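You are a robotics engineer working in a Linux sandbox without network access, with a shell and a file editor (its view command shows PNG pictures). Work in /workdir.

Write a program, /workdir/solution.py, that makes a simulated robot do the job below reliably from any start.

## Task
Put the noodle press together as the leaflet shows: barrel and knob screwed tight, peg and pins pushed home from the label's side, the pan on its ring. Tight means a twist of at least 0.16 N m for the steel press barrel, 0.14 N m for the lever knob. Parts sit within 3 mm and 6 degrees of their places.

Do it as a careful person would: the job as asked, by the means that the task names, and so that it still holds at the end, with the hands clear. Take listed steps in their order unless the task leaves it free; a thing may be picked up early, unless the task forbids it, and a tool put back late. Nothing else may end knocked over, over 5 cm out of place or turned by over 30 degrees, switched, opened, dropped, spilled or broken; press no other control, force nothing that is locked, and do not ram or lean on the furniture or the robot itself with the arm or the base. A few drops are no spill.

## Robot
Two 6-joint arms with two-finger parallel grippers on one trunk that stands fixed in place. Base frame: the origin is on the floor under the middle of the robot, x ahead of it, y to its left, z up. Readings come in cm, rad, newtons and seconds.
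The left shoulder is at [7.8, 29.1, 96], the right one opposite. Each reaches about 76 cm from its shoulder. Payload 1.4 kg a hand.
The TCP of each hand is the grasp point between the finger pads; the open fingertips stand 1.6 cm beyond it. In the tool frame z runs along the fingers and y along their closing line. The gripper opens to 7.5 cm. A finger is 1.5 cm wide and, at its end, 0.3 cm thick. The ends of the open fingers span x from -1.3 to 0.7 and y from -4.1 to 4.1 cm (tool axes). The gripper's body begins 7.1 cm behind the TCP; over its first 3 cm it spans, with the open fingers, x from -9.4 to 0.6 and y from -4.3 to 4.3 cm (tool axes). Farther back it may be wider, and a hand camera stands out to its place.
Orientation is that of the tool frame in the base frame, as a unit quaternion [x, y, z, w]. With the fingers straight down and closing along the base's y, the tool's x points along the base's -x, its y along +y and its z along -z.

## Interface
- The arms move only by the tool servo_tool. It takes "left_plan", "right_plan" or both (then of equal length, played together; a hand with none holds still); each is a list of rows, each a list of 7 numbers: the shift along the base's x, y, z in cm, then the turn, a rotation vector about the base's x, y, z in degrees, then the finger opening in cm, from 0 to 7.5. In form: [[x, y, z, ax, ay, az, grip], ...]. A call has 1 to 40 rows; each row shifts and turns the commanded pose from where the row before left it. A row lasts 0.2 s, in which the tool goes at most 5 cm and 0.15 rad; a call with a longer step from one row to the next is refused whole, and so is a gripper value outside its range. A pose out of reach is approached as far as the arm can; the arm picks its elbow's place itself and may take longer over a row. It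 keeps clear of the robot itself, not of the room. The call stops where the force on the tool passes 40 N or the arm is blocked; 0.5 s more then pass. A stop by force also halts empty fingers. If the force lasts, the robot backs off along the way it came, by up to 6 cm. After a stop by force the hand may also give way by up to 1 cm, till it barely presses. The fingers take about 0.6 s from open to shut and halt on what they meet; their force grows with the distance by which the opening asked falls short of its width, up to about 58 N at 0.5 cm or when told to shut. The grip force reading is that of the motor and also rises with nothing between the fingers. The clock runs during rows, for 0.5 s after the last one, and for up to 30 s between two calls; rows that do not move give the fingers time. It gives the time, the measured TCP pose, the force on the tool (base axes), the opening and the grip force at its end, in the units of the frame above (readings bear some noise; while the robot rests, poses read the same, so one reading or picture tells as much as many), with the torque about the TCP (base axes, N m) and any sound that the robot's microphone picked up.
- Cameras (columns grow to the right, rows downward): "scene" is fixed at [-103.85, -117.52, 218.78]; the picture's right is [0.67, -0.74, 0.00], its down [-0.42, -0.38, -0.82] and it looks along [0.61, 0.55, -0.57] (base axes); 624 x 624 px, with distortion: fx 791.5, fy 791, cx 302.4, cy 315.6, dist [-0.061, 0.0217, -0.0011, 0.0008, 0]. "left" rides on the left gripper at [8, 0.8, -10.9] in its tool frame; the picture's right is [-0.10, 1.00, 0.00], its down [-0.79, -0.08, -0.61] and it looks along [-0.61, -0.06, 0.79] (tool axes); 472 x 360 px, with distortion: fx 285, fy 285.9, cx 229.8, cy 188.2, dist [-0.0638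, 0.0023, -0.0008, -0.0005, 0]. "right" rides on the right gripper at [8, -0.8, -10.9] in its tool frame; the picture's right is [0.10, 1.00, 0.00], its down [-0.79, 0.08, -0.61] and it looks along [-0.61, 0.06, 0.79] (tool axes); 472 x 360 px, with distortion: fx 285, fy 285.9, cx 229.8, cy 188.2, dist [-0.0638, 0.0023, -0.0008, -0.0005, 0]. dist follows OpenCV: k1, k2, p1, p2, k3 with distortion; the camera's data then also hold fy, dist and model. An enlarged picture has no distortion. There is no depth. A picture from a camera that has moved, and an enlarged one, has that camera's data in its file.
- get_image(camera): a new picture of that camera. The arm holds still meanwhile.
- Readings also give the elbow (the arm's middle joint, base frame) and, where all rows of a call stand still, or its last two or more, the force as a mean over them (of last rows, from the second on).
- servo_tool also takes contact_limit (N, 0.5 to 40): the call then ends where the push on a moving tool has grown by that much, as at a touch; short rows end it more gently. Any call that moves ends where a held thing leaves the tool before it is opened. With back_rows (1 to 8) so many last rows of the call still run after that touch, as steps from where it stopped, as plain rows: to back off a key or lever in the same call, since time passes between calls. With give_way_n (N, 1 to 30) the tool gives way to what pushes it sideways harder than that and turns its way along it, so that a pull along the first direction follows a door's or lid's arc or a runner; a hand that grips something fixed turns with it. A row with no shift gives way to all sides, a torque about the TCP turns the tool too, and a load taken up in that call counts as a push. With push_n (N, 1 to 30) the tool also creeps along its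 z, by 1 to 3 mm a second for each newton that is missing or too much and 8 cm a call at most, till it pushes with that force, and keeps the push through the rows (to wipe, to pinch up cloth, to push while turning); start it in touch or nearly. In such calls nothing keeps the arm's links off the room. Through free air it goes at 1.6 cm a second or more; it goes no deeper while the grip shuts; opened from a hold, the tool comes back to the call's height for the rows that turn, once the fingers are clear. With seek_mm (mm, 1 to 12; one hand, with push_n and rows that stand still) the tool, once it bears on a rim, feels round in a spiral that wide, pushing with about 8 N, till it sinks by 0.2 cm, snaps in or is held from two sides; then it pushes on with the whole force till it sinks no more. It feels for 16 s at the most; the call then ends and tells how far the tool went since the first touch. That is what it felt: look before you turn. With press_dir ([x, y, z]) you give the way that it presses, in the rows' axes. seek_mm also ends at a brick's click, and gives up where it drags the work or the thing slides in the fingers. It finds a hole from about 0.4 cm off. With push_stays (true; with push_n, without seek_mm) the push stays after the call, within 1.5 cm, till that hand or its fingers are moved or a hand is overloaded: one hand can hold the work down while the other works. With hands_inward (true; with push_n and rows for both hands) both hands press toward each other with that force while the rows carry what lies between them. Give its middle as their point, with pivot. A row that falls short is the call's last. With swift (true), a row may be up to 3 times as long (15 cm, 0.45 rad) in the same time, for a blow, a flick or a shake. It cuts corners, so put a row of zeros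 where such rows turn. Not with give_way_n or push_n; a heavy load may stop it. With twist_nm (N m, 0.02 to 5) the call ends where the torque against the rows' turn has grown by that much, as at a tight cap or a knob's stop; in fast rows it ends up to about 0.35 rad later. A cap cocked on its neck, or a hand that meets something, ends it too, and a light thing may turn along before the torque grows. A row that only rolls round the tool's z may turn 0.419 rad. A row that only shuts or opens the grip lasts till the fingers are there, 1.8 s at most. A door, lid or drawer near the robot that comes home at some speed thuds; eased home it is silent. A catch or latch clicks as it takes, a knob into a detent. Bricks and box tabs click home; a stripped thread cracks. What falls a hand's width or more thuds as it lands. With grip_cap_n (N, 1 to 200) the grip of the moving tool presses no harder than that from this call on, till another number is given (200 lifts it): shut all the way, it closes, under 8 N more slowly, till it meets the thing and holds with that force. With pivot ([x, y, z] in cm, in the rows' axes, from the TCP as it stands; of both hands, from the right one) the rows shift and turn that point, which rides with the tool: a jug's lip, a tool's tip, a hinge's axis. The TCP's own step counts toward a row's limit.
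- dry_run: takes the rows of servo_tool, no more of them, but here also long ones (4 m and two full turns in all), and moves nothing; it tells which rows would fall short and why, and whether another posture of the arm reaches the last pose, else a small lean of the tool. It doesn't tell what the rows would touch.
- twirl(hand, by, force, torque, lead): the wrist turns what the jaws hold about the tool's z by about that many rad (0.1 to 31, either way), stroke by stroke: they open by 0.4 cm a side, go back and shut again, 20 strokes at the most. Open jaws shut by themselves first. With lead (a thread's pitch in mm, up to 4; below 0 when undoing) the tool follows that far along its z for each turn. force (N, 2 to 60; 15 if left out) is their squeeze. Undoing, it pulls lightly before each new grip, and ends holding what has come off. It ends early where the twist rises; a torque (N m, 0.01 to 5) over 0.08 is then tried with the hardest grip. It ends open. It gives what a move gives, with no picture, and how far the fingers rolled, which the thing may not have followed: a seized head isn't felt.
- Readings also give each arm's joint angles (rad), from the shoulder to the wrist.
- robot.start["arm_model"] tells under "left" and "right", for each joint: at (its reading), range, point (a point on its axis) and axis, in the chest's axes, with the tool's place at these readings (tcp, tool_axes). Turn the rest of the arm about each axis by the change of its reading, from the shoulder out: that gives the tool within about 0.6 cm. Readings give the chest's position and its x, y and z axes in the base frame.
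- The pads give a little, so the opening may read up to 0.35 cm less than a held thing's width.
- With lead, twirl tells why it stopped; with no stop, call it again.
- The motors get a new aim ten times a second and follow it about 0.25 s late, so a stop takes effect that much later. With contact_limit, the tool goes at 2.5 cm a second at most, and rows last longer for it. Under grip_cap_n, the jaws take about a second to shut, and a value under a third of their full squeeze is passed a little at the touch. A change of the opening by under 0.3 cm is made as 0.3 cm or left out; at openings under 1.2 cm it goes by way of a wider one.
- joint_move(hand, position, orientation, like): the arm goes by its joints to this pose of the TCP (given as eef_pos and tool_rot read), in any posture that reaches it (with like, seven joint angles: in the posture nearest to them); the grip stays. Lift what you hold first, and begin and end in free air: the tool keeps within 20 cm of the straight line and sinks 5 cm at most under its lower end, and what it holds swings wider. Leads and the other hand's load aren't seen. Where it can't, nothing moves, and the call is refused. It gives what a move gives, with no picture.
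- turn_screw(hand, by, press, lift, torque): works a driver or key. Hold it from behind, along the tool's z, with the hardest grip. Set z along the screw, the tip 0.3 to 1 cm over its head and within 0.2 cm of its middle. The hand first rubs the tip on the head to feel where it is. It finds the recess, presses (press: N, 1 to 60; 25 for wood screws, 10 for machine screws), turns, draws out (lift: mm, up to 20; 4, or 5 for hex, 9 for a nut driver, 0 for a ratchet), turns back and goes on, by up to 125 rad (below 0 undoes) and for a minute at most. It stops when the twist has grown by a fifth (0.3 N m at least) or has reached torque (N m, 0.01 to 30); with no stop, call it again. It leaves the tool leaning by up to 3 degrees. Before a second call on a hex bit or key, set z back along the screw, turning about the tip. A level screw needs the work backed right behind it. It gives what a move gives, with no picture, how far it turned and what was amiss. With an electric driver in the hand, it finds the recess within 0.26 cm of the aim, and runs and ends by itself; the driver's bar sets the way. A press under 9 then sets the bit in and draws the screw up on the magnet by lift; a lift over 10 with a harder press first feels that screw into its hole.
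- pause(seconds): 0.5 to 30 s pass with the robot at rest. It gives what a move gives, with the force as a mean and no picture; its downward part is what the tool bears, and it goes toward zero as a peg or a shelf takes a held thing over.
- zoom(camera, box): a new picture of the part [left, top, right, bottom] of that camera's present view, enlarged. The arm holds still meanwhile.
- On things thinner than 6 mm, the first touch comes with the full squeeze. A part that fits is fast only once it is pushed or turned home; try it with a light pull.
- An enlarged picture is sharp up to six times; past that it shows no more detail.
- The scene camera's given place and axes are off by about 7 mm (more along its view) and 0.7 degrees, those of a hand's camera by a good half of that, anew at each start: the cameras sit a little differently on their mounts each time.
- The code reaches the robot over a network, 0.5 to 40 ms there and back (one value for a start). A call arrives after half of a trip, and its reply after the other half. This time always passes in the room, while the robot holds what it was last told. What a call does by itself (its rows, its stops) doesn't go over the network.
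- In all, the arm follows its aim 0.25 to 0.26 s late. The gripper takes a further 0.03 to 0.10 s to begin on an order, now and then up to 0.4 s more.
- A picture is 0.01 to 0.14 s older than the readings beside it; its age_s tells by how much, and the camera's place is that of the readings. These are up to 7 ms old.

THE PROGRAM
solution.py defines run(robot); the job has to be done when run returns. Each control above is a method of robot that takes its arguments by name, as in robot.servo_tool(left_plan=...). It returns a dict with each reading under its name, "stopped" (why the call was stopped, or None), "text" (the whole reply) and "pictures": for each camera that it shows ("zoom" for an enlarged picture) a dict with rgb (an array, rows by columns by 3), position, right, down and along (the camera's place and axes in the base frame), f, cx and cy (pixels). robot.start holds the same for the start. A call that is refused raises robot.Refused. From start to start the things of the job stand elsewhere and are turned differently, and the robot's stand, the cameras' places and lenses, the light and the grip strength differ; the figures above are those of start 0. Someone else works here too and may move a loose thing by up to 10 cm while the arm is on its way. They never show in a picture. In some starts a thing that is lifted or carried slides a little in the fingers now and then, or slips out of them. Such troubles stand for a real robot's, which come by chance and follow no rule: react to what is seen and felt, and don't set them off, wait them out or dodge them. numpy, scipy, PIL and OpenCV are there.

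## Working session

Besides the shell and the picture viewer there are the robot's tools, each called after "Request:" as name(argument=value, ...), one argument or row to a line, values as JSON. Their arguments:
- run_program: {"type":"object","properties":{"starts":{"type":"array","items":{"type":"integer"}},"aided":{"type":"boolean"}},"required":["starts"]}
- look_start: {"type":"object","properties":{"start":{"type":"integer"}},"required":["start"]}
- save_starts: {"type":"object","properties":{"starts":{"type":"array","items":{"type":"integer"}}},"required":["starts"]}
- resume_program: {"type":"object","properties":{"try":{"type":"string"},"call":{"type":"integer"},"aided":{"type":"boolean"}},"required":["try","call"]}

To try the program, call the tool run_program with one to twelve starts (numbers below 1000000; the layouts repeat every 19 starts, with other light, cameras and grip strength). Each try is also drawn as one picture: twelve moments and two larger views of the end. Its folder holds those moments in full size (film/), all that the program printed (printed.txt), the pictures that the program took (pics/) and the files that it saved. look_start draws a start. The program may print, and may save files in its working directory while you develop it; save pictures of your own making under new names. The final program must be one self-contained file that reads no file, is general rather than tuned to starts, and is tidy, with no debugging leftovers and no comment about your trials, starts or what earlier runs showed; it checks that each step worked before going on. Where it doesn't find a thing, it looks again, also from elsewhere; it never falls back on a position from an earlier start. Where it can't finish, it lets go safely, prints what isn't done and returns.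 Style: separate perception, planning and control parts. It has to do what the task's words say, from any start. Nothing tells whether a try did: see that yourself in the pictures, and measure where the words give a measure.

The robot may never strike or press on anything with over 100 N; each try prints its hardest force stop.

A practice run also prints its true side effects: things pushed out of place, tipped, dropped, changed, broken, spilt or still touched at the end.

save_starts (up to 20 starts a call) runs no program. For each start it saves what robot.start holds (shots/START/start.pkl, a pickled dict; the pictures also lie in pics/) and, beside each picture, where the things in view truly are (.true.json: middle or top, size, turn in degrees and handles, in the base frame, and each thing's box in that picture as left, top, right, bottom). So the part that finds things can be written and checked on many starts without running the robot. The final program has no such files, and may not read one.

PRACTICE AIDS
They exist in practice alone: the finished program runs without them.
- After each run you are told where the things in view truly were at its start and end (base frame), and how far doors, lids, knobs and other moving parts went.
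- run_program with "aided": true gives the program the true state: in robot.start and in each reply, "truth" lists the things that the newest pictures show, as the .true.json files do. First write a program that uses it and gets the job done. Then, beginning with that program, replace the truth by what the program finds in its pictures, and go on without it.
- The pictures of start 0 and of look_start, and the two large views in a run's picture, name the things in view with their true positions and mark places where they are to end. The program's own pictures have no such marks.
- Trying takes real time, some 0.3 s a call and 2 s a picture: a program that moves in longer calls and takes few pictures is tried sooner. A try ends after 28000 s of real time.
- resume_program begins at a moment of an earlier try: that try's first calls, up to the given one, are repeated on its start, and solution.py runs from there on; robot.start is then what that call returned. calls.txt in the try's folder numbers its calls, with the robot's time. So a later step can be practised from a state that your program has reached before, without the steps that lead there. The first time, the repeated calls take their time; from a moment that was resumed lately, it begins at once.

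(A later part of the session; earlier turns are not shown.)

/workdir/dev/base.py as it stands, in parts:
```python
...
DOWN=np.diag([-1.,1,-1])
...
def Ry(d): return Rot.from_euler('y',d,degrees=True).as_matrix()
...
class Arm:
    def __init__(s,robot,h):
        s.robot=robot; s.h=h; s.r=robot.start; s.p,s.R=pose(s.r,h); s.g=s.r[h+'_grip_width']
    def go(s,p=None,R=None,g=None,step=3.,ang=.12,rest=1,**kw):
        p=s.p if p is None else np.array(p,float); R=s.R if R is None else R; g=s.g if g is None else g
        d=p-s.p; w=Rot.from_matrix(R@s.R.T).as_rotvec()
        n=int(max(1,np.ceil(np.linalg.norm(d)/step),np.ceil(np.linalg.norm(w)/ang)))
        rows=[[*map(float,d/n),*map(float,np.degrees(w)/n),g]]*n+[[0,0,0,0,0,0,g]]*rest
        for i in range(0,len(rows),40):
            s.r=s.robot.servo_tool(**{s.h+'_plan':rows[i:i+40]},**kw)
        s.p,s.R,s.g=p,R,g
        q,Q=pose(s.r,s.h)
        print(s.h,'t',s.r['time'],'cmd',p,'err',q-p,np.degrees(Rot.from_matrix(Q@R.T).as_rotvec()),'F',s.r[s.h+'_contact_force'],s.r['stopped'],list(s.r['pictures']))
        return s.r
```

```bash
cd /workdir; cat $(ls -d runs/* | tail -1)/printed.txt | head -54
```

```text
right t 1.4 cmd [ 30. -45.  92.] err [-0.27 -0.21  0.77] [-0.23 -0.46  0.35] F [0.4, -1.9, 2.8] None []
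right t 2.3 cmd [ 30. -45.  92.] err [-0.16 -0.24  0.74] [-0.46 -0.68  0.23] F [-0.2, -1.6, 2.5] None []
right t 3.2 cmd [ 30. -45.  92.] err [-0.16 -0.24  0.74] [-0.46 -0.68  0.23] F [0.5, -1.2, 2.4] None []
dir [0.2, 0, 0]
right t 4.1 cmd [ 30.2 -45.   92. ] err [-0.37 -0.24  0.63] [-0.35 -0.57  0.23] F [-0.4, 0.5, 0.7] None []
right t 5.0 cmd [ 30.4 -45.   92. ] err [-0.55 -0.05  0.42] [-0.   -0.11  0.23] F [-2.7, 0.1, 0.0] None []
right t 5.9 cmd [ 30.6 -45.   92. ] err [-0.69  0.12  0.22] [0.12 0.23 0.23] F [-4.1, 0.8, -0.8] None []
right t 6.8 cmd [ 30.8 -45.   92. ] err [-0.75  0.18  0.04] [0.23 0.57 0.23] F [-5.1, 1.0, -0.6] None []
right t 7.8 cmd [ 31. -45.  92.] err [-0.74  0.17  0.  ] [0.23 0.57 0.23] F [-4.1, 1.7, -1.0] None []
right t 8.7 cmd [ 31.2 -45.   92. ] err [-0.72  0.09  0.05] [0.12 0.34 0.23] F [-5.3, 1.8, -1.0] None []
dir [0, 0.2, 0]
right t 9.6 cmd [ 31.2 -44.8  92. ] err [-0.6   0.1   0.07] [0.12 0.34 0.23] F [-3.6, 0.7, -0.9] None []
right t 10.5 cmd [ 31.2 -44.6  92. ] err [-0.52  0.07  0.07] [0.12 0.34 0.23] F [-3.4, 0.3, -0.9] None []
right t 11.4 cmd [ 31.2 -44.4  92. ] err [-0.45  0.05  0.08] [0.12 0.34 0.23] F [-3.5, 0.3, -0.6] None []
right t 12.3 cmd [ 31.2 -44.2  92. ] err [-0.36  0.01  0.07] [0.12 0.23 0.23] F [-2.6, 0.3, 0.0] None []
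right t 13.2 cmd [ 31.2 -44.   92. ] err [-0.3  -0.05  0.08] [0.12 0.23 0.23] F [-0.8, -0.8, 0.5] None []
right t 14.2 cmd [ 31.2 -43.8  92. ] err [-0.23 -0.09  0.09] [0.12 0.23 0.23] F [-1.8, -0.8, -0.3] None []
dir [0, 0, 0.2]
right t 15.1 cmd [ 31.2 -43.8  92.2] err [-0.25 -0.04 -0.08] [0.12 0.34 0.23] F [-2.5, -0.3, -1.0] None []
right t 16.0 cmd [ 31.2 -43.8  92.4] err [-0.21  0.02 -0.29] [0.12 0.34 0.23] F [-1.6, -0.4, -1.4] None []
right t 16.9 cmd [ 31.2 -43.8  92.6] err [-0.22  0.01 -0.49] [0.12 0.46 0.23] F [-2.2, 1.0, -2.1] None []
right t 17.8 cmd [ 31.2 -43.8  92.8] err [-0.17 -0.01 -0.46] [0.12 0.34 0.23] F [-2.9, 0.0, -1.6] None []
right t 18.7 cmd [ 31.2 -43.8  93. ] err [-0.22 -0.01 -0.62] [0.23 0.46 0.23] F [-2.5, 1.3, -2.0] None []
right t 19.6 cmd [ 31.2 -43.8  93.2] err [-0.26 -0.   -0.61] [0.23 0.69 0.11] F [-2.3, 0.6, -1.7] None []
dir [0, 0, -0.2]
right t 20.6 cmd [ 31.2 -43.8  93. ] err [-0.26 -0.   -0.42] [0.23 0.69 0.11] F [-1.0, -0.5, -1.4] None []
right t 21.5 cmd [ 31.2 -43.8  92.8] err [-0.23 -0.   -0.24] [0.23 0.69 0.11] F [-0.9, 0.1, -1.5] None []
right t 22.4 cmd [ 31.2 -43.8  92.6] err [-0.21 -0.02 -0.04] [0.23 0.57 0.11] F [0.5, -2.0, 0.2] None []
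right t 23.3 cmd [ 31.2 -43.8  92.4] err [-0.11 -0.06  0.14] [0.23 0.23 0.23] F [1.7, -1.5, 2.4] None []
right t 24.2 cmd [ 31.2 -43.8  92.2] err [-0.02 -0.13  0.3 ] [0.   0.12 0.23] F [1.1, -1.1, 1.4] None []
right t 25.1 cmd [ 31.2 -43.8  92. ] err [ 0.19 -0.2   0.46] [-0.12 -0.34  0.12] F [0.9, -0.8, 1.6] None []
dir [-0.2, 0, 0]
right t 26.1 cmd [ 31.  -43.8  92. ] err [ 0.26 -0.17  0.37] [-0.   -0.11  0.12] F [2.5, -2.2, 1.6] None []
right t 27.0 cmd [ 30.8 -43.8  92. ] err [ 0.24 -0.12  0.14] [0.   0.12 0.11] F [2.1, -0.9, 1.2] None []
right t 27.9 cmd [ 30.6 -43.8  92. ] err [ 0.09 -0.01 -0.15] [0.35 0.8  0.11] F [4.7, -1.9, 2.4] None []
right t 28.8 cmd [ 30.4 -43.8  92. ] err [ 0.12  0.05 -0.27] [0.46 1.03 0.11] F [4.2, -1.8, 0.1] None []
right t 29.7 cmd [ 30.2 -43.8  92. ] err [ 0.12  0.09 -0.3 ] [ 0.46  1.03 -0.01] F [4.7, -1.9, 0.9] None []
right t 30.6 cmd [ 30.  -43.8  92. ] err [ 0.05  0.2  -0.18] [ 0.46  1.03 -0.01] F [4.3, -2.2, 1.3] None []
dir [3, 0, 0]
right t 31.6 cmd [ 33.  -43.8  92. ] err [-0.39  0.06  0.04] [-0.23 -0.46  0.35] F [-4.9, 2.0, -1.2] None []
dir [-3, 0, 0]
right t 32.5 cmd [ 30.  -43.8  92. ] err [ 0.06  0.15 -0.12] [ 0.35  0.8  -0.46] F [5.0, -1.6, 1.5] None []
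dir [0, 3, 0]
right t 33.4 cmd [ 30.  -40.8  92. ] err [-0.1  -0.2  -0.14] [0.35 0.92 0.68] F [5.0, -2.0, 0.5] None []
dir [0, -3, 0]
right t 34.3 cmd [ 30.  -43.8  92. ] err [-0.57  0.56 -0.15] [ 0.23  0.45 -0.58] F [-4.2, 3.9, -1.1] None []
dir [0, 0, 3]
right t 35.2 cmd [ 30.  -43.8  95. ] err [ 0.02  0.28 -0.67] [ 0.    0.23 -0.23] F [-2.3, 2.1, -2.3] None []
dir [0, 0, -3]
right t 36.1 cmd [ 30.  -43.8  92. ] err [0.11 0.19 0.72] [-0.23 -0.57 -0.23] F [0.6, 0.0, 2.8] None []
dir [12, 0, 0]
right t 37.6 cmd [ 42.  -43.8  92. ] err [ 0.19 -0.06  0.41] [-0.35 -1.26  0.46] F [-7.6, 1.8, -2.5] None []
dir [0, 0, -8]
right t 39.0 cmd [ 42.  -43.8  84. ] err [ 0.03 -0.11  0.89] [-0.12 -0.46  0.23] F [0.2, -1.1, 1.6] None []
```

```bash
cd /workdir
cat > dev/kin.py <<'EOF'
import numpy as np
from scipy.spatial.transform import Rotation
Q_LO = np.array([-2.583, -1.536, 0.035, -1.536, 0.035, -2.059])
Q_HI = np.array([3.019, 2.059, 3.054, 1.536, 3.107, 2.059])
SIDE = {'left': 1.0, 'right': -1.0}
def rot(axis, a):
    return Rotation.from_rotvec(np.asarray(axis, float) * a).as_matrix()
def frame(R=None, p=None):
    T = np.eye(4)
    if R is not None: T[:3, :3] = R
    if p is not None: T[:3, 3] = p
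    return T
def fk_all(hand, q):
    s = SIDE[hand]
    P = np.array([[6, 30*s, 96], [8, 30*s, 96], [8, 30*s, 122.4], [2, 30*s, 146.9], [2, 30*s, 154.3], [2, 30*s, 154.3]], float)
    A = np.array([[0, 0, -s], [0, 1, 0], [0, 1, 0], [0, 1, 0], [-s, 0, 0], [0, 1, 0]], float)
    T = np.eye(4); pts=[]; axs=[]
    for p, a, v in zip(P, A, q):
        pts.append(T[:3,:3]@p+T[:3,3]); axs.append(T[:3,:3]@a)
        R = rot(a, v); T = T @ frame(R, p - R @ p)
    T = T @ frame(np.array([[1, 0, 0], [0, 0, -s], [0, s, 0]]), [6.4, s*13.37, 154.3])
    return T, np.array(pts), np.array(axs)
def fk(hand,q): return fk_all(hand,q)[0]
def ik(hand, T):
    s = SIDE[hand]
    x, z, p = T[..., :3, 0], T[..., :3, 2], T[..., :3, 3]
    w = p - 16.63*z - 4.4*x - [6, 30*s, 96]
    az = np.arctan2(w[..., 1], w[..., 0]); c, n = np.cos(az), np.sin(az)
    zr, zn = z[..., 0]*c + z[..., 1]*n, -z[..., 0]*n + z[..., 1]*c
    pitch = np.arctan2(zr, z[..., 2]); pitch = np.where(pitch < -0.5, pitch + 2*np.pi, pitch)
    q4 = np.arccos(np.clip(-s*zn, -1, 1))
    r = np.hypot(w[..., 0], w[..., 1]) - 2 - 7.4*np.sin(pitch); h = w[..., 2] - 7.4*np.cos(pitch)
    a, b = 26.4, np.hypot(6, 24.5)
    k = (r*r + h*h - a*a - b*b)/(2*a*b)
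    bend = np.arccos(np.clip(k, -1, 1))
    q1 = np.arctan2(r, h) - np.arctan2(b*np.sin(bend), a + b*np.cos(bend))
    q2 = bend + np.arctan2(6, 24.5)
    x0 = np.stack([np.cos(pitch)*c, np.cos(pitch)*n, -np.sin(pitch)], -1)
    q5 = -s*np.arctan2((np.cross(x0, x)*z).sum(-1), (x0*x).sum(-1))
    q = np.stack([-s*az, q1, q2, pitch - q1 - q2, q4, q5], -1)
    m = np.minimum(q - Q_LO, Q_HI - q).min(-1)
    return q, np.where(np.abs(k) < 1, np.minimum(m, bend - 0.2), -1.0)
def joints(r,h): return np.delete(np.array(r[h+'_joint angles']),2)
def reading(r,h): return frame(Rotation.from_quat(r[h+'_tool_rot']).as_matrix(), r[h+'_eef_pos'])
EOF
cat > /tmp/k.py <<'EOF'
import sys; sys.path.insert(0,'dev')
from kin import *
import pickle
np.set_printoptions(precision=3, suppress=True, linewidth=160)
for s in (0,9):
  st=pickle.load(open(f'shots/{s}/start.pkl','rb'))
  for h in SIDE:
    print(joints(st,h), ik(h,reading(st,h)), fk(h,joints(st,h))[:3,3],st[h+'_eef_pos'])
rng=np.random.default_rng(0)
for h in SIDE:
  for i in range(3):
    q=rng.uniform([-1,0,.5,-1.5,.1,-2],[1,1,2,1.5,3,2]); print(q-ik(h,fk(h,q))[0])
# max height against radius for tilts
for tilt in (0,15,30,45,60,90):
  for camout in (0,1):
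    row=[]
    for r in (15,20,25,30,35,40,45,50,55,60,65,70):
      zs=np.arange(70,135,.5); R=rot([0,1,0],-np.radians(tilt))@np.diag([-1.,1,-1])@rot([0,0,1],np.pi/2*camout)
      T=np.array([frame(R,[6+r,30,z]) for z in zs]); m=ik('left',T)[1]>0.03
      row.append(f'{zs[m].min():.0f}-{zs[m].max():.0f}' if m.any() else '-')
    print(tilt,'camside' if camout else 'camin',' '.join(f'{x:>7}' for x in row))
EOF
python3 /tmp/k.py
cat dev/base.py dev/kin.py > solution.py; cat >> solution.py <<'EOF'
def run(robot):
    for h in SIDE:
        A=Arm(robot,h); s=SIDE[h]
        A.go([A.p[0],A.p[1],100])
        T=fk(h,[-1.2,0.1,1.65,1.39,1.57,0]); q0=joints(robot.start,h)
        for t in np.linspace(0,1,5)[1:]:
            T=fk(h,q0+(np.array([-1.5,0.1,1.65,1.39,1.57,0])-q0)*t); A.go(T[:3,3],T[:3,:3],step=4.5,rest=0)
    r=robot.get_image(camera='scene')
    out=[]
    for t in r['truth']:
        if 'box' not in t:
            P=r['pictures']['scene']; d=np.array(t['centre'])-P['position']; z=d@P['along']
            u=P['cx']+P['f']*(d@P['right'])/z; v=P['cy']+P['f']*(d@P['down'])/z; w=max(52,P['f']/z*max(t['size'])*.62)
        if 'leaflet' in t['name']: continue
        try:
            if w>70:
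                for du in (-.45,.45):
                    for dv in (-.3,.3):
                        rr=robot.zoom(camera='scene',box=[u+du*w-.55*w,v+dv*w-.55*w,u+du*w+.55*w,v+dv*w+.55*w]); out.append((t,rr['pictures']['zoom']))
            rr=robot.zoom(camera='scene',box=[u-w,v-w,u+w,v+w]); out.append((t,rr['pictures']['zoom']))
        except robot.Refused as e: print(t['name'],e)
    pickle.dump(out,open('zooms.pkl','wb'))
EOF
sed -i 's/^        print(s.h/        if 0: print(s.h/' solution.py
```

```text
[0.485 0.175 1.543 1.421 1.578 0.476] (array([0.486, 0.174, 1.543, 1.42 , 1.58 , 0.478]), array(0.116)) [ 29.766  15.332 100.284] [29.79, 15.32, 100.3]
[-0.553  0.091  1.644  1.405  1.581 -0.543] (array([-0.554,  0.091,  1.643,  1.406,  1.58 , -0.544]), array(0.13)) [ 26.69  -45.641 100.193] [26.68, -45.63, 100.2]
[-0.112 -0.042  1.778  1.405  1.581 -0.131] (array([-0.112, -0.042,  1.778,  1.404,  1.581, -0.13 ]), array(0.132)) [ 27.477  33.165 100.24 ] [27.5, 33.17, 100.24]
[ 0.005  0.463  1.639  1.038  1.581 -0.01 ] (array([ 0.004,  0.463,  1.639,  1.038,  1.581, -0.01 ]), array(0.498)) [ 39.594 -30.046  88.347] [39.6, -30.06, 88.36]
[ 0.    -0.     0.    -6.283  0.     0.   ]
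[ 0. -0.  0. -0. -0.  0.]
[ 0. -0.  0.  0. -0.  0.]
[ 0. -0.  0. -0.  0. -0.]
[-0.  0. -0. -0.  0. -0.]
[-0. -0.  0.  0.  0.  0.]
0 camin  70-102  70-102  70-102  70-102  70-100   70-96   70-90       -       -       -       -       -
0 camside  70-100  70-102  70-102  70-102  70-101   70-99   70-95   70-88       -       -       -       -
15 camin  70-106  70-108  70-108  70-108  70-107  70-105  70-101   70-94   70-76       -       -       -
15 camside  78-104  70-107  70-109  70-110  70-109  70-108  70-106  70-102   70-93       -       -       -
30 camin  81-111  70-114  70-115  70-116  70-115  70-113  70-110  70-105   70-98   70-85       -       -
30 camside  84-109  82-114  70-116  70-117  70-118  70-116  70-114  70-111  70-106   70-97   72-78       -
45 camin  86-118  84-120  70-122  70-122  70-122  70-121  70-118  70-114  70-109  70-102   70-90       -
45 camside  88-112  88-121  86-124  70-126  70-126  70-125  70-122  70-120  70-115  70-110  70-101   76-82
60 camin  96-126  90-128  88-130  78-130  73-129  70-128  70-125  70-122  70-118  70-113  70-106   70-94
60 camside  90-104  93-129  92-132  89-134  78-134  72-132  70-130  70-127  70-124  70-119  70-112  70-104
90 camin       - 108-134 101-134 100-134  94-134  94-134  92-134  88-134  84-134  70-130  70-124  70-118
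90 camside   70-96 110-134 106-134 104-134  98-134  98-134  96-134  92-134  88-134  70-134  70-129  70-122
```

Request:
run_program(
  starts=[17,12,2,16],
  aided=true,
)

```text
start 17: the program ran to its end; ended at 13 s after 36 calls; force stops 0; side effects: none; picture: runs/006_start17/film.png
truly, at the start (base frame, cm): noodle press stand middle [51.9, 7.3, 83.9], turned -105.0 degrees; brass noodle die middle [29.3, 29.5, 75.2], turned -165.0 degrees; forked plunger middle [31.4, 36.9, 79.0], turned -175.0 degrees; press upright middle [28.5, -13.1, 82.5], turned 62.0 degrees; press upright middle [51.6, -31.0, 82.5], turned -9.0 degrees; head block middle [68.3, -23.8, 74.9], turned -154.0 degrees; press lever middle [32.8, 8.3, 75.3], turned -111.0 degrees; long wooden peg middle [27.2, -21.8, 74.6], turned -31.0 degrees; red-headed steel pin middle [65.7, -14.0, 74.6], turned -41.0 degrees; red-headed steel pin middle [58.7, -34.0, 74.6], turned 132.0 degrees; small noodle pan middle [61.9, 44.1, 76.0], turned 33.0 degrees; steel press barrel middle [38.5, 40.5, 76.5], turned 74.0 degrees; lever knob middle [38.1, -37.5, 75.7], turned 179.0 degrees; pin rest middle [34.5, -20.0, 75.0], turned -90.0 degrees; slotted block middle [52.0, -17.0, 75.3], turned -90.0 degrees
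truly, at the end (base frame, cm): noodle press stand middle [51.9, 7.3, 83.9], turned -105.0 degrees; brass noodle die middle [29.3, 29.5, 75.2], turned -165.0 degrees; forked plunger middle [31.4, 36.9, 79.0], turned -175.0 degrees; press upright middle [28.5, -13.1, 82.5], turned 62.0 degrees; press upright middle [51.6, -31.0, 82.5], turned -9.0 degrees; head block middle [68.3, -23.8, 74.9], turned -154.0 degrees; press lever middle [32.8, 8.3, 75.3], turned -111.0 degrees; long wooden peg middle [27.2, -21.8, 74.6], turned -31.0 degrees; red-headed steel pin middle [65.7, -14.0, 74.6], turned -41.0 degrees; red-headed steel pin middle [58.7, -34.0, 74.6], turned 132.0 degrees; small noodle pan middle [61.9, 44.1, 76.0], turned 33.0 degrees; steel press barrel middle [38.5, 40.5, 76.5], turned 74.0 degrees; lever knob middle [38.1, -37.5, 75.7], turned 179.0 degrees

start 12: the program crashed; ended at 0 s after 1 calls; force stops 0; side effects: none; picture: runs/006_start12/film.png
truly, at the start (base frame, cm): noodle press stand middle [50.5, 18.0, 83.9], turned -90.0 degrees; brass noodle die middle [28.8, 38.2, 75.2], turned -154.0 degrees; forked plunger middle [39.3, 27.8, 79.0], turned -13.0 degrees; press upright middle [63.7, -0.9, 82.5], turned -150.0 degrees; press upright middle [66.0, 14.2, 82.5], turned -99.0 degrees; head block middle [64.5, -24.5, 74.9], turned -14.0 degrees; press lever middle [30.3, 18.9, 75.3], turned -102.0 degrees; long wooden peg middle [39.0, 17.5, 74.6], turned -171.0 degrees; red-headed steel pin middle [44.7, -24.1, 74.6], turned -43.0 degrees; red-headed steel pin middle [27.1, -5.4, 74.6], turned -123.0 degrees; small noodle pan middle [53.7, 45.9, 76.0], turned -20.0 degrees; steel press barrel middle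 [38.9, 50.2, 76.5], turned 56.0 degrees; lever knob middle [26.4, -18.4, 75.7], turned 130.0 degrees; pin rest middle [34.5, -10.0, 75.0], turned -90.0 degrees; slotted block middle [52.0, -7.0, 75.3], turned -90.0 degrees
truly, at the end (base frame, cm): noodle press stand middle [50.5, 18.0, 83.9], turned -90.0 degrees; brass noodle die middle [28.8, 38.2, 75.2], turned -154.0 degrees; forked plunger middle [39.3, 27.8, 79.0], turned -13.0 degrees; press upright middle [63.7, -0.9, 82.5], turned -150.0 degrees; press upright middle [66.0, 14.2, 82.5], turned -99.0 degrees; head block middle [64.5, -24.5, 74.9], turned -14.0 degrees; press lever middle [30.3, 18.9, 75.3], turned -102.0 degrees; long wooden peg middle [39.0, 17.5, 74.6], turned -171.0 degrees; red-headed steel pin middle [44.7, -24.1, 74.6], turned -43.0 degrees; red-headed steel pin middle [27.1, -5.4, 74.6], turned -123.0 degrees; small noodle pan middle [53.7, 45.9, 76.0], turned -20.0 degrees; steel press barrel middle [38.9, 50.2, 76.5], turned 56.0 degrees; lever knob middle [26.4, -18.4, 75.7], turned 130.0 degrees; pin rest middle [34.5, -10.0, 75.0], turned -90.0 degrees; slotted block middle [52.0, -7.0, 75.3], turned -90.0 degrees
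Traceback (most recent call last):
  File "solution.py", line 71, in run
    A.go([A.p[0],A.p[1],100])
    ~~~~^^^^^^^^^^^^^^^^^^^^^
  File "solution.py", line 19, in go
    s.r=s.robot.servo_tool(**{s.h+'_plan':rows[i:i+40]},**kw)
        ~~~~~~~~~~~~~~~~~~^^^^^^^^^^^^^^^^^^^^^^^^^^^^^^^^^^^
Refused: 7.51 is not a number from 0 to 7.5

start 2: the program ran to its end; ended at 14 s after 32 calls; force stops 0; side effects: none; picture: runs/006_start2/film.png
truly, at the start (base frame, cm): noodle press stand middle [55.0, 10.3, 83.9], turned 77.0 degrees; brass noodle die middle [32.2, 25.0, 75.2], turned 68.0 degrees; forked plunger middle [30.9, 52.9, 79.0], turned 44.0 degrees; press upright middle [32.6, 5.9, 82.5], turned -73.0 degrees; press upright middle [46.2, -36.0, 82.5], turned 36.0 degrees; head block middle [61.0, -27.3, 74.9], turned -173.0 degrees; press lever middle [25.9, 15.4, 75.3], turned -88.0 degrees; long wooden peg middle [41.1, -16.0, 74.6], turned -170.0 degrees; red-headed steel pin middle [32.6, -17.0, 75.6], turned -72.0 degrees; red-headed steel pin middle [50.1, -24.4, 74.6], turned -1.0 degrees; small noodle pan middle [51.7, 45.6, 76.0], turned -160.0 degrees; steel press barrel middle [33.2, 42.6, 76.5], turned -13.0 degrees; lever knob middle [62.0, -13.0, 75.7], turned 88.0 degrees; pin rest middle [33.1, -16.8, 75.0], turned -72.0 degrees
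truly, at the end (base frame, cm): noodle press stand middle [55.0, 10.3, 83.9], turned 77.0 degrees; brass noodle die middle [32.2, 25.0, 75.2], turned 68.0 degrees; forked plunger middle [30.9, 52.9, 79.0], turned 44.0 degrees; press upright middle [32.6, 5.9, 82.5], turned -73.0 degrees; press upright middle [46.2, -36.0, 82.5], turned 36.0 degrees; head block middle [61.0, -27.3, 74.9], turned -173.0 degrees; press lever middle [25.9, 15.4, 75.3], turned -88.0 degrees; long wooden peg middle [41.1, -16.0, 74.6], turned -170.0 degrees; red-headed steel pin middle [32.6, -17.0, 75.6], turned -72.0 degrees; red-headed steel pin middle [50.1, -24.4, 74.6], turned -1.0 degrees; small noodle pan middle [51.7, 45.6, 76.0], turned -160.0 degrees; steel press barrel middle [33.2, 42.6, 76.5], turned -13.0 degrees; lever knob middle [62.0, -13.0, 75.7], turned 88.0 degrees

start 16: the program ran to its end; ended at 13 s after 36 calls; force stops 0; side effects: none; picture: runs/006_start16/film.png
truly, at the start (base frame, cm): noodle press stand middle [51.2, 23.5, 83.9], turned 40.0 degrees; brass noodle die middle [33.8, 50.8, 75.2], turned 117.0 degrees; forked plunger middle [27.9, 65.5, 79.0], turned -18.0 degrees; press upright middle [30.0, -20.6, 82.5], turned -173.0 degrees; press upright middle [48.9, -8.7, 82.5], turned -163.0 degrees; head block middle [49.6, -20.5, 74.9], turned -47.0 degrees; press lever middle [31.2, 24.8, 75.3], turned -92.0 degrees; long wooden peg middle [28.1, -8.2, 74.6], turned -176.0 degrees; red-headed steel pin middle [27.5, 18.6, 74.6], turned 1.0 degrees; red-headed steel pin middle [41.8, -14.4, 74.6], turned 13.0 degrees; small noodle pan middle [63.2, 60.3, 76.0], turned 48.0 degrees; steel press barrel middle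 [44.3, 44.6, 76.5], turned 78.0 degrees; lever knob middle [70.3, -6.9, 75.7], turned 176.0 degrees; pin rest middle [34.5, -5.0, 75.0], turned -90.0 degrees; slotted block middle [52.0, -2.0, 75.3], turned -90.0 degrees
truly, at the end (base frame, cm): noodle press stand middle [51.2, 23.5, 83.9], turned 40.0 degrees; brass noodle die middle [33.8, 50.8, 75.2], turned 117.0 degrees; forked plunger middle [27.9, 65.5, 79.0], turned -18.0 degrees; press upright middle [30.0, -20.6, 82.5], turned -173.0 degrees; press upright middle [48.9, -8.7, 82.5], turned -163.0 degrees; head block middle [49.6, -20.5, 74.9], turned -47.0 degrees; press lever middle [31.2, 24.8, 75.3], turned -92.0 degrees; long wooden peg middle [28.1, -8.2, 74.6], turned -176.0 degrees; red-headed steel pin middle [27.5, 18.6, 74.6], turned 1.0 degrees; red-headed steel pin middle [41.8, -14.4, 74.6], turned 13.0 degrees; small noodle pan middle [63.2, 60.3, 76.0], turned 48.0 degrees; steel press barrel middle [44.3, 44.6, 76.5], turned 78.0 degrees; lever knob middle [70.3, -6.9, 75.7], turned 176.0 degrees
```

```bash
cd /workdir; ls runs runs/*start17
```

```text
runs:
002_start0
003_start0
004_start15
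005_start0
006_start12
006_start16
006_start17
006_start2

runs/006_start17:
calls.txt
film
film.png
pics
printed.txt
solution.py
zooms.pkl
```

```bash
cd /workdir; cat > /tmp/k.py <<'EOF'
import pickle,numpy as np,cv2,sys
Z={s:pickle.load(open(f'runs/006_start{s}/zooms.pkl','rb')) for s in (17,2,16)}
def crop(t,p,size=300):
    w=max(t['size'])*.62; d=np.array(t['centre'])-p['position']; z=d@p['along']
    u=p['cx']+p['f']*(d@p['right'])/z; v=p['cy']+p['f']*(d@p['down'])/z; w=w*p['f']/z*1.15
    s=size/2/w; return cv2.warpAffine(p['rgb'],np.array([[s,0,size/2-s*u],[0,s,size/2-s*v]]),(size,size),flags=cv2.INTER_CUBIC)
rows=[]
for s in Z:
    last={}
    for t,p in Z[s]: last[t['name']+str(t['centre'])]=(t,p)
    rows.append([crop(t,p,260) for k,(t,p) in last.items() if not any(w in k for w in('stand','lever[','slotted','rest'))][:11])
ims=[i for r in rows for i in r]
while len(ims)%7: ims.append(ims[0]*0)
cv2.imwrite('/tmp/m.png',np.vstack([np.hstack(ims[i:i+7]) for i in range(0,len(ims),7)])[...,::-1])
EOF
python3 /tmp/k.py
```

```text
(no output)
```

View /tmp/m.png

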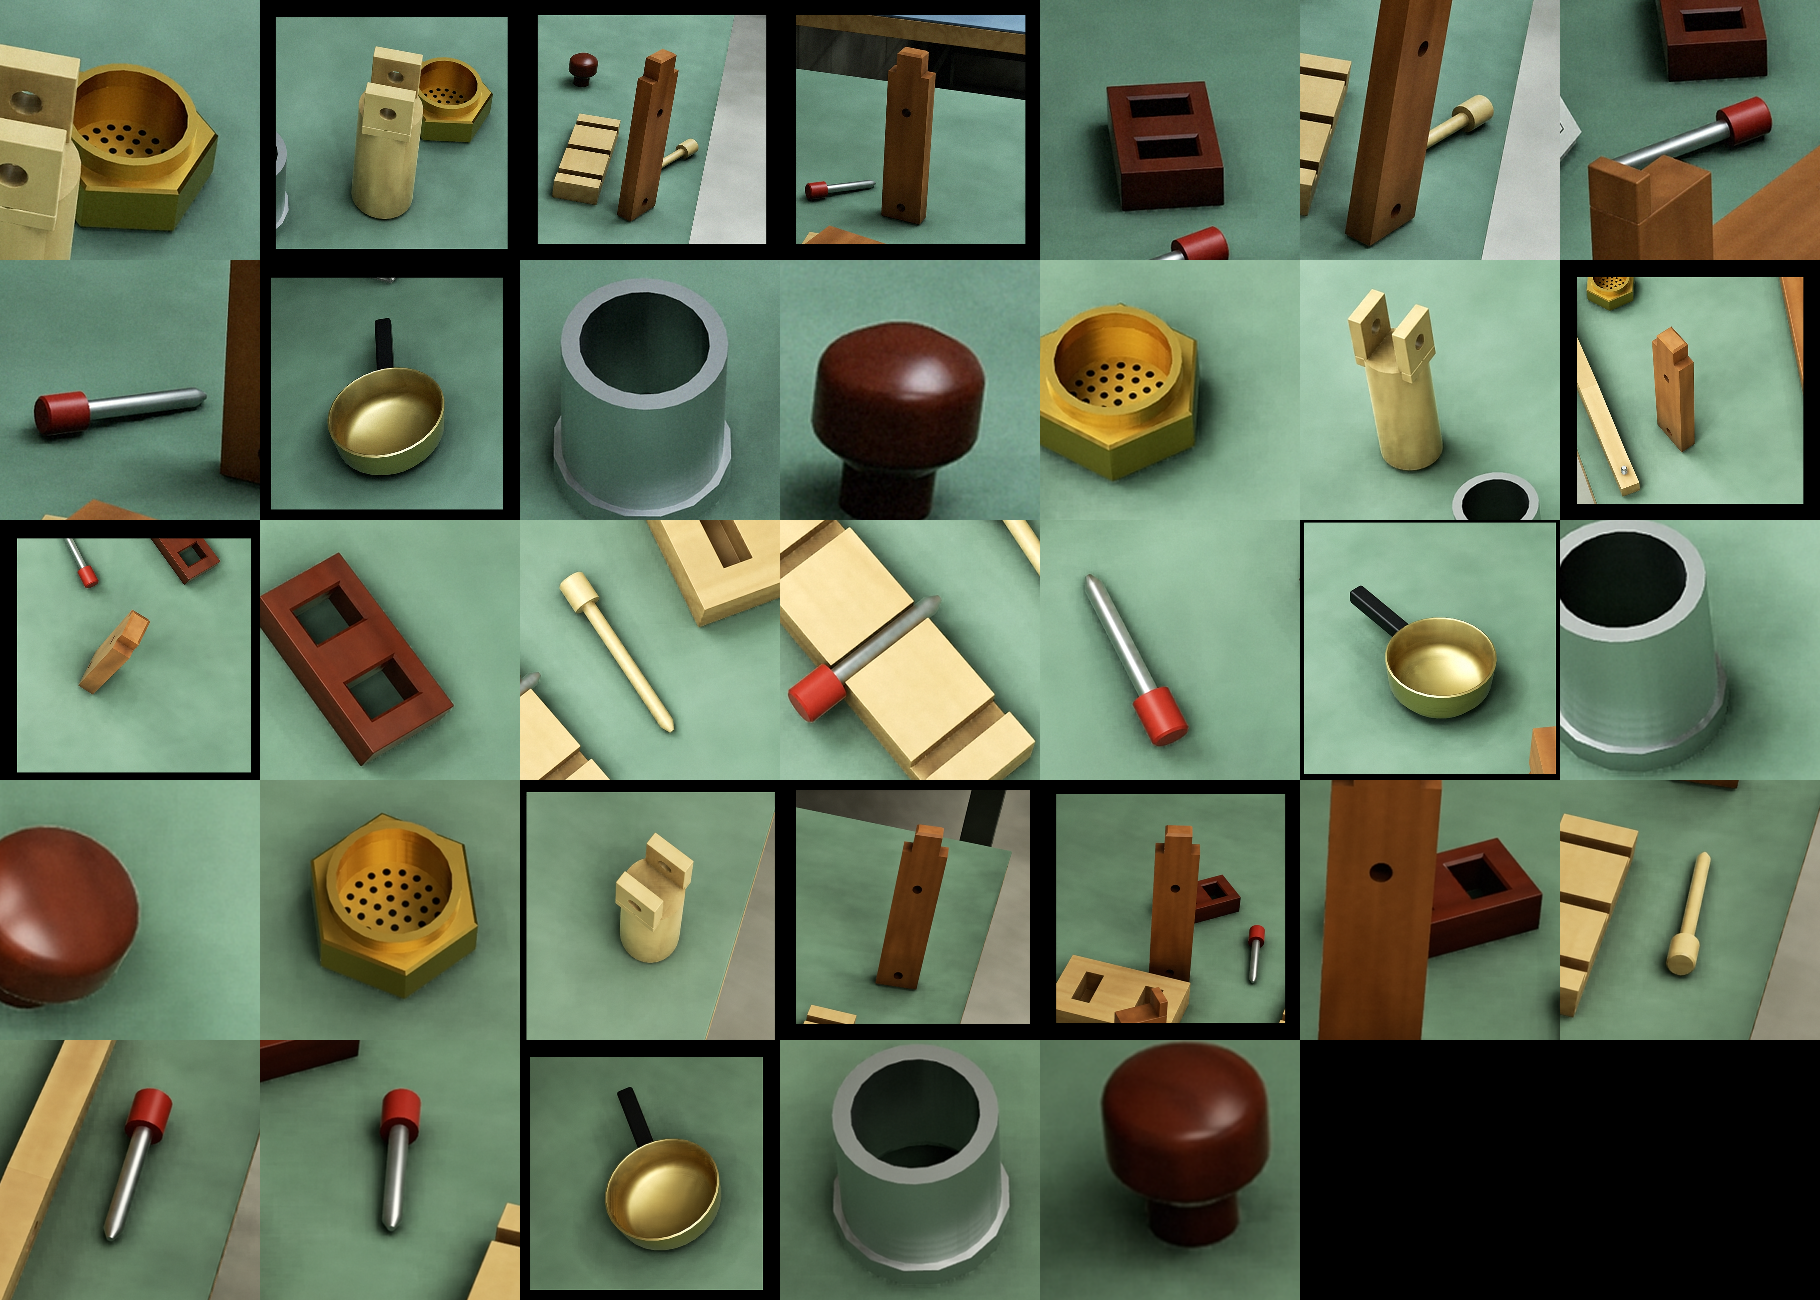

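```bash
cd /workdir; cat > /tmp/k.py <<'EOF'
import pickle,numpy as np,cv2,sys
Z={s:pickle.load(open(f'runs/006_start{s}/zooms.pkl','rb')) for s in (17,2,16)}
def stitch(s,name,size=900):
    L=[(t,p) for t,p in Z[s] if name in t['name']]
    t,P=L[-1]; k=size/624; can=cv2.resize(P['rgb'],(size,size))
    for t,p in L[:-1]:
        sc=P['f']*k/p['f']; M=np.array([[sc,0,(P['cx']+.5)*k-.5-p['cx']*sc],[0,sc,(P['cy']+.5)*k-.5-p['cy']*sc]])
        w=cv2.warpAffine(p['rgb'],M,(size,size)); m=cv2.warpAffine(np.full(p['rgb'].shape[:2],255,np.uint8),M,(size,size))==255
        can[m]=w[m]
    return can
cv2.imwrite('/tmp/m.png',np.vstack([np.hstack([stitch(17,'stand')[80:800],stitch(2,'stand')[80:800]]),np.hstack([stitch(16,'stand')[80:800],stitch(17,'press lever')[80:800]])])[...,::-1])
EOF
python3 /tmp/k.py
```

```text
(no output)
```

View /tmp/m.png

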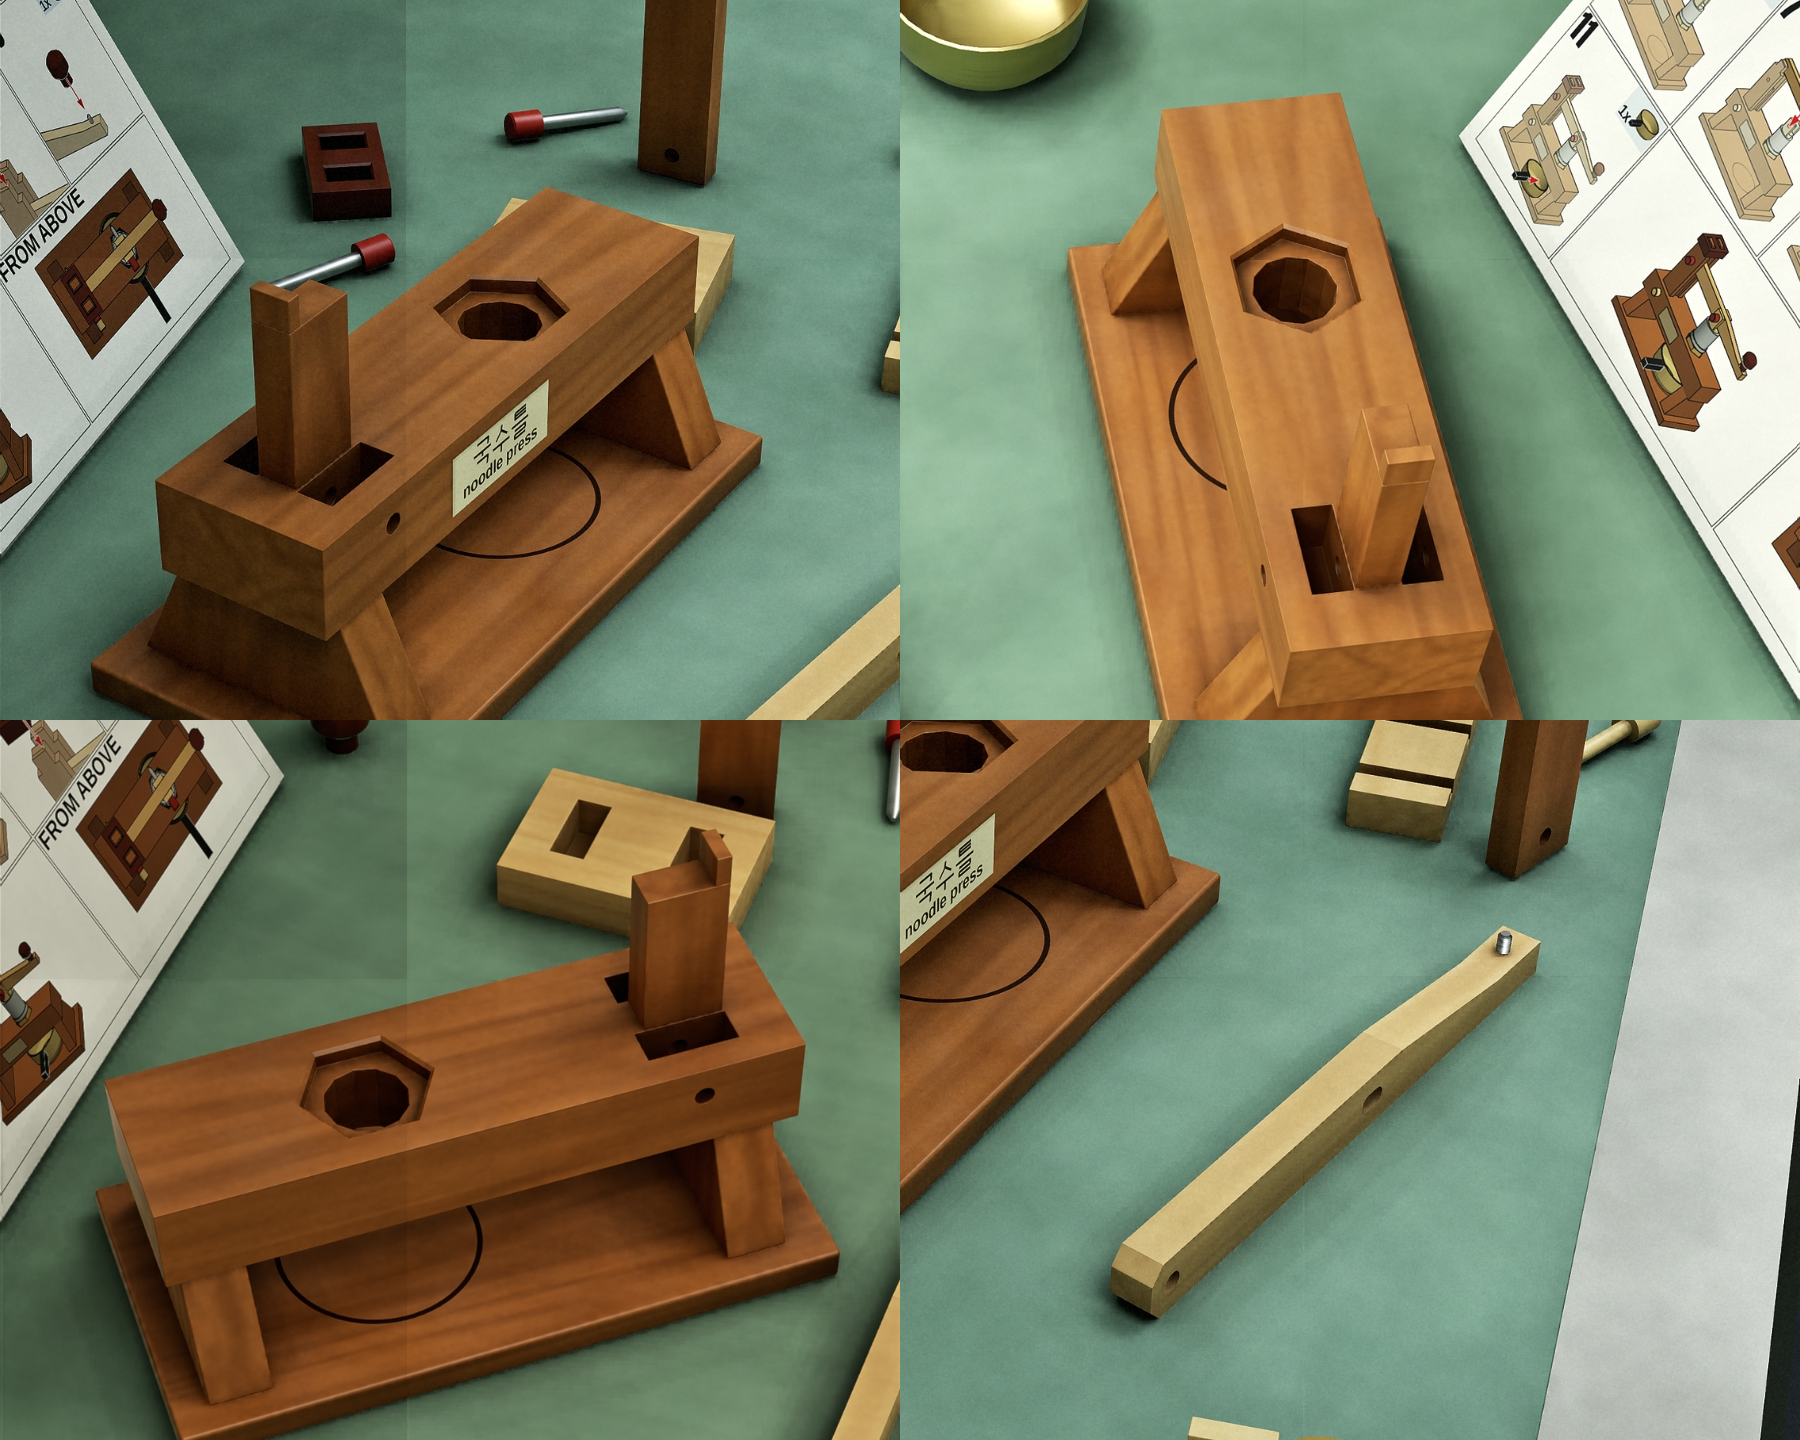

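```bash
cd /workdir; sed -i "s/s.g=s.r\[h+'_grip_width'\]/s.g=7.5/" dev/base.py; cat dev/base.py dev/kin.py > solution.py; cat >> solution.py <<'EOF'
def run(robot):
    L=Arm(robot,'left')
    def st(): 
        r=robot.get_image(camera='scene'); print([t for t in r['truth'] if 'stand' in t['name']])
    R0=Ry(-20)@DOWN
    L.go([38,24.5,101],R0)
    L.go([50,24.5,99],R0); robot.get_image(camera='left')
    L.go([52.4,24.5,90.5],R0); robot.get_image(camera='left')
    L.go(g=0,rest=4); print(L.r['left_grip_width'])
    for i in range(6):
        L.go(L.p+[0,0,1],rest=3); st()
    for i in range(5):
        L.go(L.p+[0,0,-1],rest=3)
    st()
    for i in range(10):
        L.go(L.p+[0,1.2,0],rest=3); st()
    L.go(g=7.5,rest=4)
    L.go(L.p+[-3,0,10]); st()
EOF
```

```text
(no output)
```

Request:
run_program(
  starts=[0],
  aided=true,
)

```text
start 0: the program ran to its end; ended at 38 s after 47 calls; force stops 0; side effects: none; picture: runs/007_start0/film.png
truly, at the start (base frame, cm): noodle press stand middle [52.9, 15.2, 83.9], turned -87.0 degrees; brass noodle die middle [61.3, 42.9, 75.2], turned -36.0 degrees; forked plunger middle [52.4, 40.0, 79.0], turned 163.0 degrees; press upright middle [55.1, -18.6, 82.5], turned 0.0 degrees; press upright middle [36.4, 24.6, 82.5], turned -130.0 degrees; head block middle [34.7, 3.2, 74.9], turned -87.0 degrees; press lever middle [28.0, 31.1, 75.3], turned 93.0 degrees; long wooden peg middle [29.9, 10.4, 74.6], turned -104.0 degrees; red-headed steel pin middle [30.4, -24.8, 74.6], turned -137.0 degrees; red-headed steel pin middle [56.5, -25.8, 74.6], turned 82.0 degrees; small noodle pan middle [44.7, 57.0, 76.0], turned -162.0 degrees; steel press barrel middle [38.3, 40.7, 76.5],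 turned 119.0 degrees; lever knob middle [63.6, -7.6, 75.7], turned -87.0 degrees; pin rest middle [34.5, -10.0, 75.0], turned -90.0 degrees; slotted block middle [52.0, -7.0, 75.3], turned -90.0 degrees
truly, at the end (base frame, cm): noodle press stand middle [51.7, 25.2, 83.9], turned -91.0 degrees; brass noodle die middle [61.3, 42.9, 75.2], turned -36.0 degrees; forked plunger middle [52.4, 41.9, 79.0], turned 164.0 degrees; press upright middle [55.1, -18.6, 82.5], turned 0.0 degrees; press upright middle [36.4, 24.6, 82.5], turned -130.0 degrees; head block middle [34.7, 3.2, 74.9], turned -87.0 degrees; press lever middle [28.0, 31.1, 75.3], turned 93.0 degrees; long wooden peg middle [29.9, 10.4, 74.6], turned -104.0 degrees; red-headed steel pin middle [30.4, -24.8, 74.6], turned -137.0 degrees; red-headed steel pin middle [56.5, -25.8, 74.6], turned 82.0 degrees; small noodle pan middle [44.7, 57.0, 76.0], turned -162.0 degrees; steel press barrel middle [38.3, 40.7, 76.5], turned 119.0 degrees; lever knob middle [63.6, -7.6, 75.7], turned -87.0 degrees; noodle press leaflet middle [80.0, 12.8, 87.3], turned -93.0 degrees; pin rest middle [34.5, -10.0, 75.0], turned -90.0 degrees
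6.4] None []
[{'name': 'noodle press stand', 'centre': [51.6, 16.4, 83.9], 'size': [30.0, 15.0, 19.9], 'yaw': -89.0, 'tilt': 0, 'foot_top_z': [74.0, 93.9]}]
left t 25.3 cmd [52.4 28.1 91.5] err [-0.75 -1.54  0.07] [ 0.29  1.81 -0.3 ] F [4.3, -7.1, 2.9] None []
[{'name': 'noodle press stand', 'centre': [51.5, 16.8, 83.9], 'size': [30.0, 15.0, 19.9], 'yaw': -90.0, 'tilt': 0, 'foot_top_z': [74.0, 93.9]}]
left t 26.6 cmd [52.4 29.3 91.5] err [-0.56 -1.35  0.08] [ 0.16  1.58 -0.9 ] F [3.6, -5.5, 3.5] None []
[{'name': 'noodle press stand', 'centre': [51.6, 18.2, 83.9], 'size': [30.0, 15.0, 19.9], 'yaw': -91.0, 'tilt': 0, 'foot_top_z': [74.0, 93.9]}]
left t 28.0 cmd [52.4 30.5 91.5] err [-0.43 -1.7   0.04] [-0.01  1.23 -1.28] F [4.8, -5.7, 3.6] None []
[{'name': 'noodle press stand', 'centre': [51.7, 18.9, 83.9], 'size': [30.0, 15.0, 19.9], 'yaw': -91.0, 'tilt': 0, 'foot_top_z': [74.0, 93.9]}]
left t 29.3 cmd [52.4 31.7 91.5] err [-0.37 -1.41  0.06] [ 0.18  1.11 -1.02] F [3.0, -4.1, 1.7] None []
[{'name': 'noodle press stand', 'centre': [51.8, 20.4, 83.9], 'size': [30.0, 15.0, 19.9], 'yaw': -91.0, 'tilt': 0, 'foot_top_z': [74.0, 93.9]}]
left t 30.7 cmd [52.4 32.9 91.5] err [-0.39 -0.89  0.  ] [ 0.61  1.   -0.82] F [0.2, -3.2, -0.2] None []
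[{'name': 'noodle press stand', 'centre': [51.8, 22.1, 83.9], 'size': [30.0, 15.0, 19.9], 'yaw': -91.0, 'tilt': 0, 'foot_top_z': [74.0, 93.9]}]
left t 32.0 cmd [52.4 34.1 91.5] err [-0.36 -1.33  0.  ] [ 0.65  0.89 -1.05] F [-1.1, -5.0, 0.5] None []
[{'name': 'noodle press stand', 'centre': [51.8, 22.8, 83.9], 'size': [30.0, 15.0, 19.9], 'yaw': -91.0, 'tilt': 0, 'foot_top_z': [74.0, 93.9]}]
left t 33.4 cmd [52.4 35.3 91.5] err [-0.45 -0.93 -0.03] [ 0.86  0.89 -0.9 ] F [-3.5, -4.5, -2.2] None []
[{'name': 'noodle press stand', 'centre': [51.8, 24.4, 83.9], 'size': [30.0, 15.0, 19.9], 'yaw': -91.0, 'tilt': 0, 'foot_top_z': [74.0, 93.9]}]
left t 34.7 cmd [52.4 36.5 91.5] err [-0.48 -1.29 -0.05] [ 0.78  0.89 -1.14] F [-7.1, -5.5, -2.6] None []
[{'name': 'noodle press stand', 'centre': [51.7, 25.2, 83.9], 'size': [30.0, 15.0, 19.9], 'yaw': -91.0, 'tilt': 0, 'foot_top_z': [74.0, 93.9]}]
left t 36.4 cmd [52.4 36.5 91.5] err [-0.61  0.03 -0.02] [0.39 0.77 0.42] F [-7.6, -1.1, -2.1] None []
left t 37.9 cmd [ 49.4  36.5 101.5] err [ 0.22 -0.21 -1.04] [0.32 1.11 0.17] F [-1.4, -0.5, -2.6] None []
[{'name': 'noodle press stand', 'centre': [51.7, 25.2, 83.9], 'size': [30.0, 15.0, 19.9], 'yaw': -91.0, 'tilt': 0, 'foot_top_z': [74.0, 93.9]}]
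```

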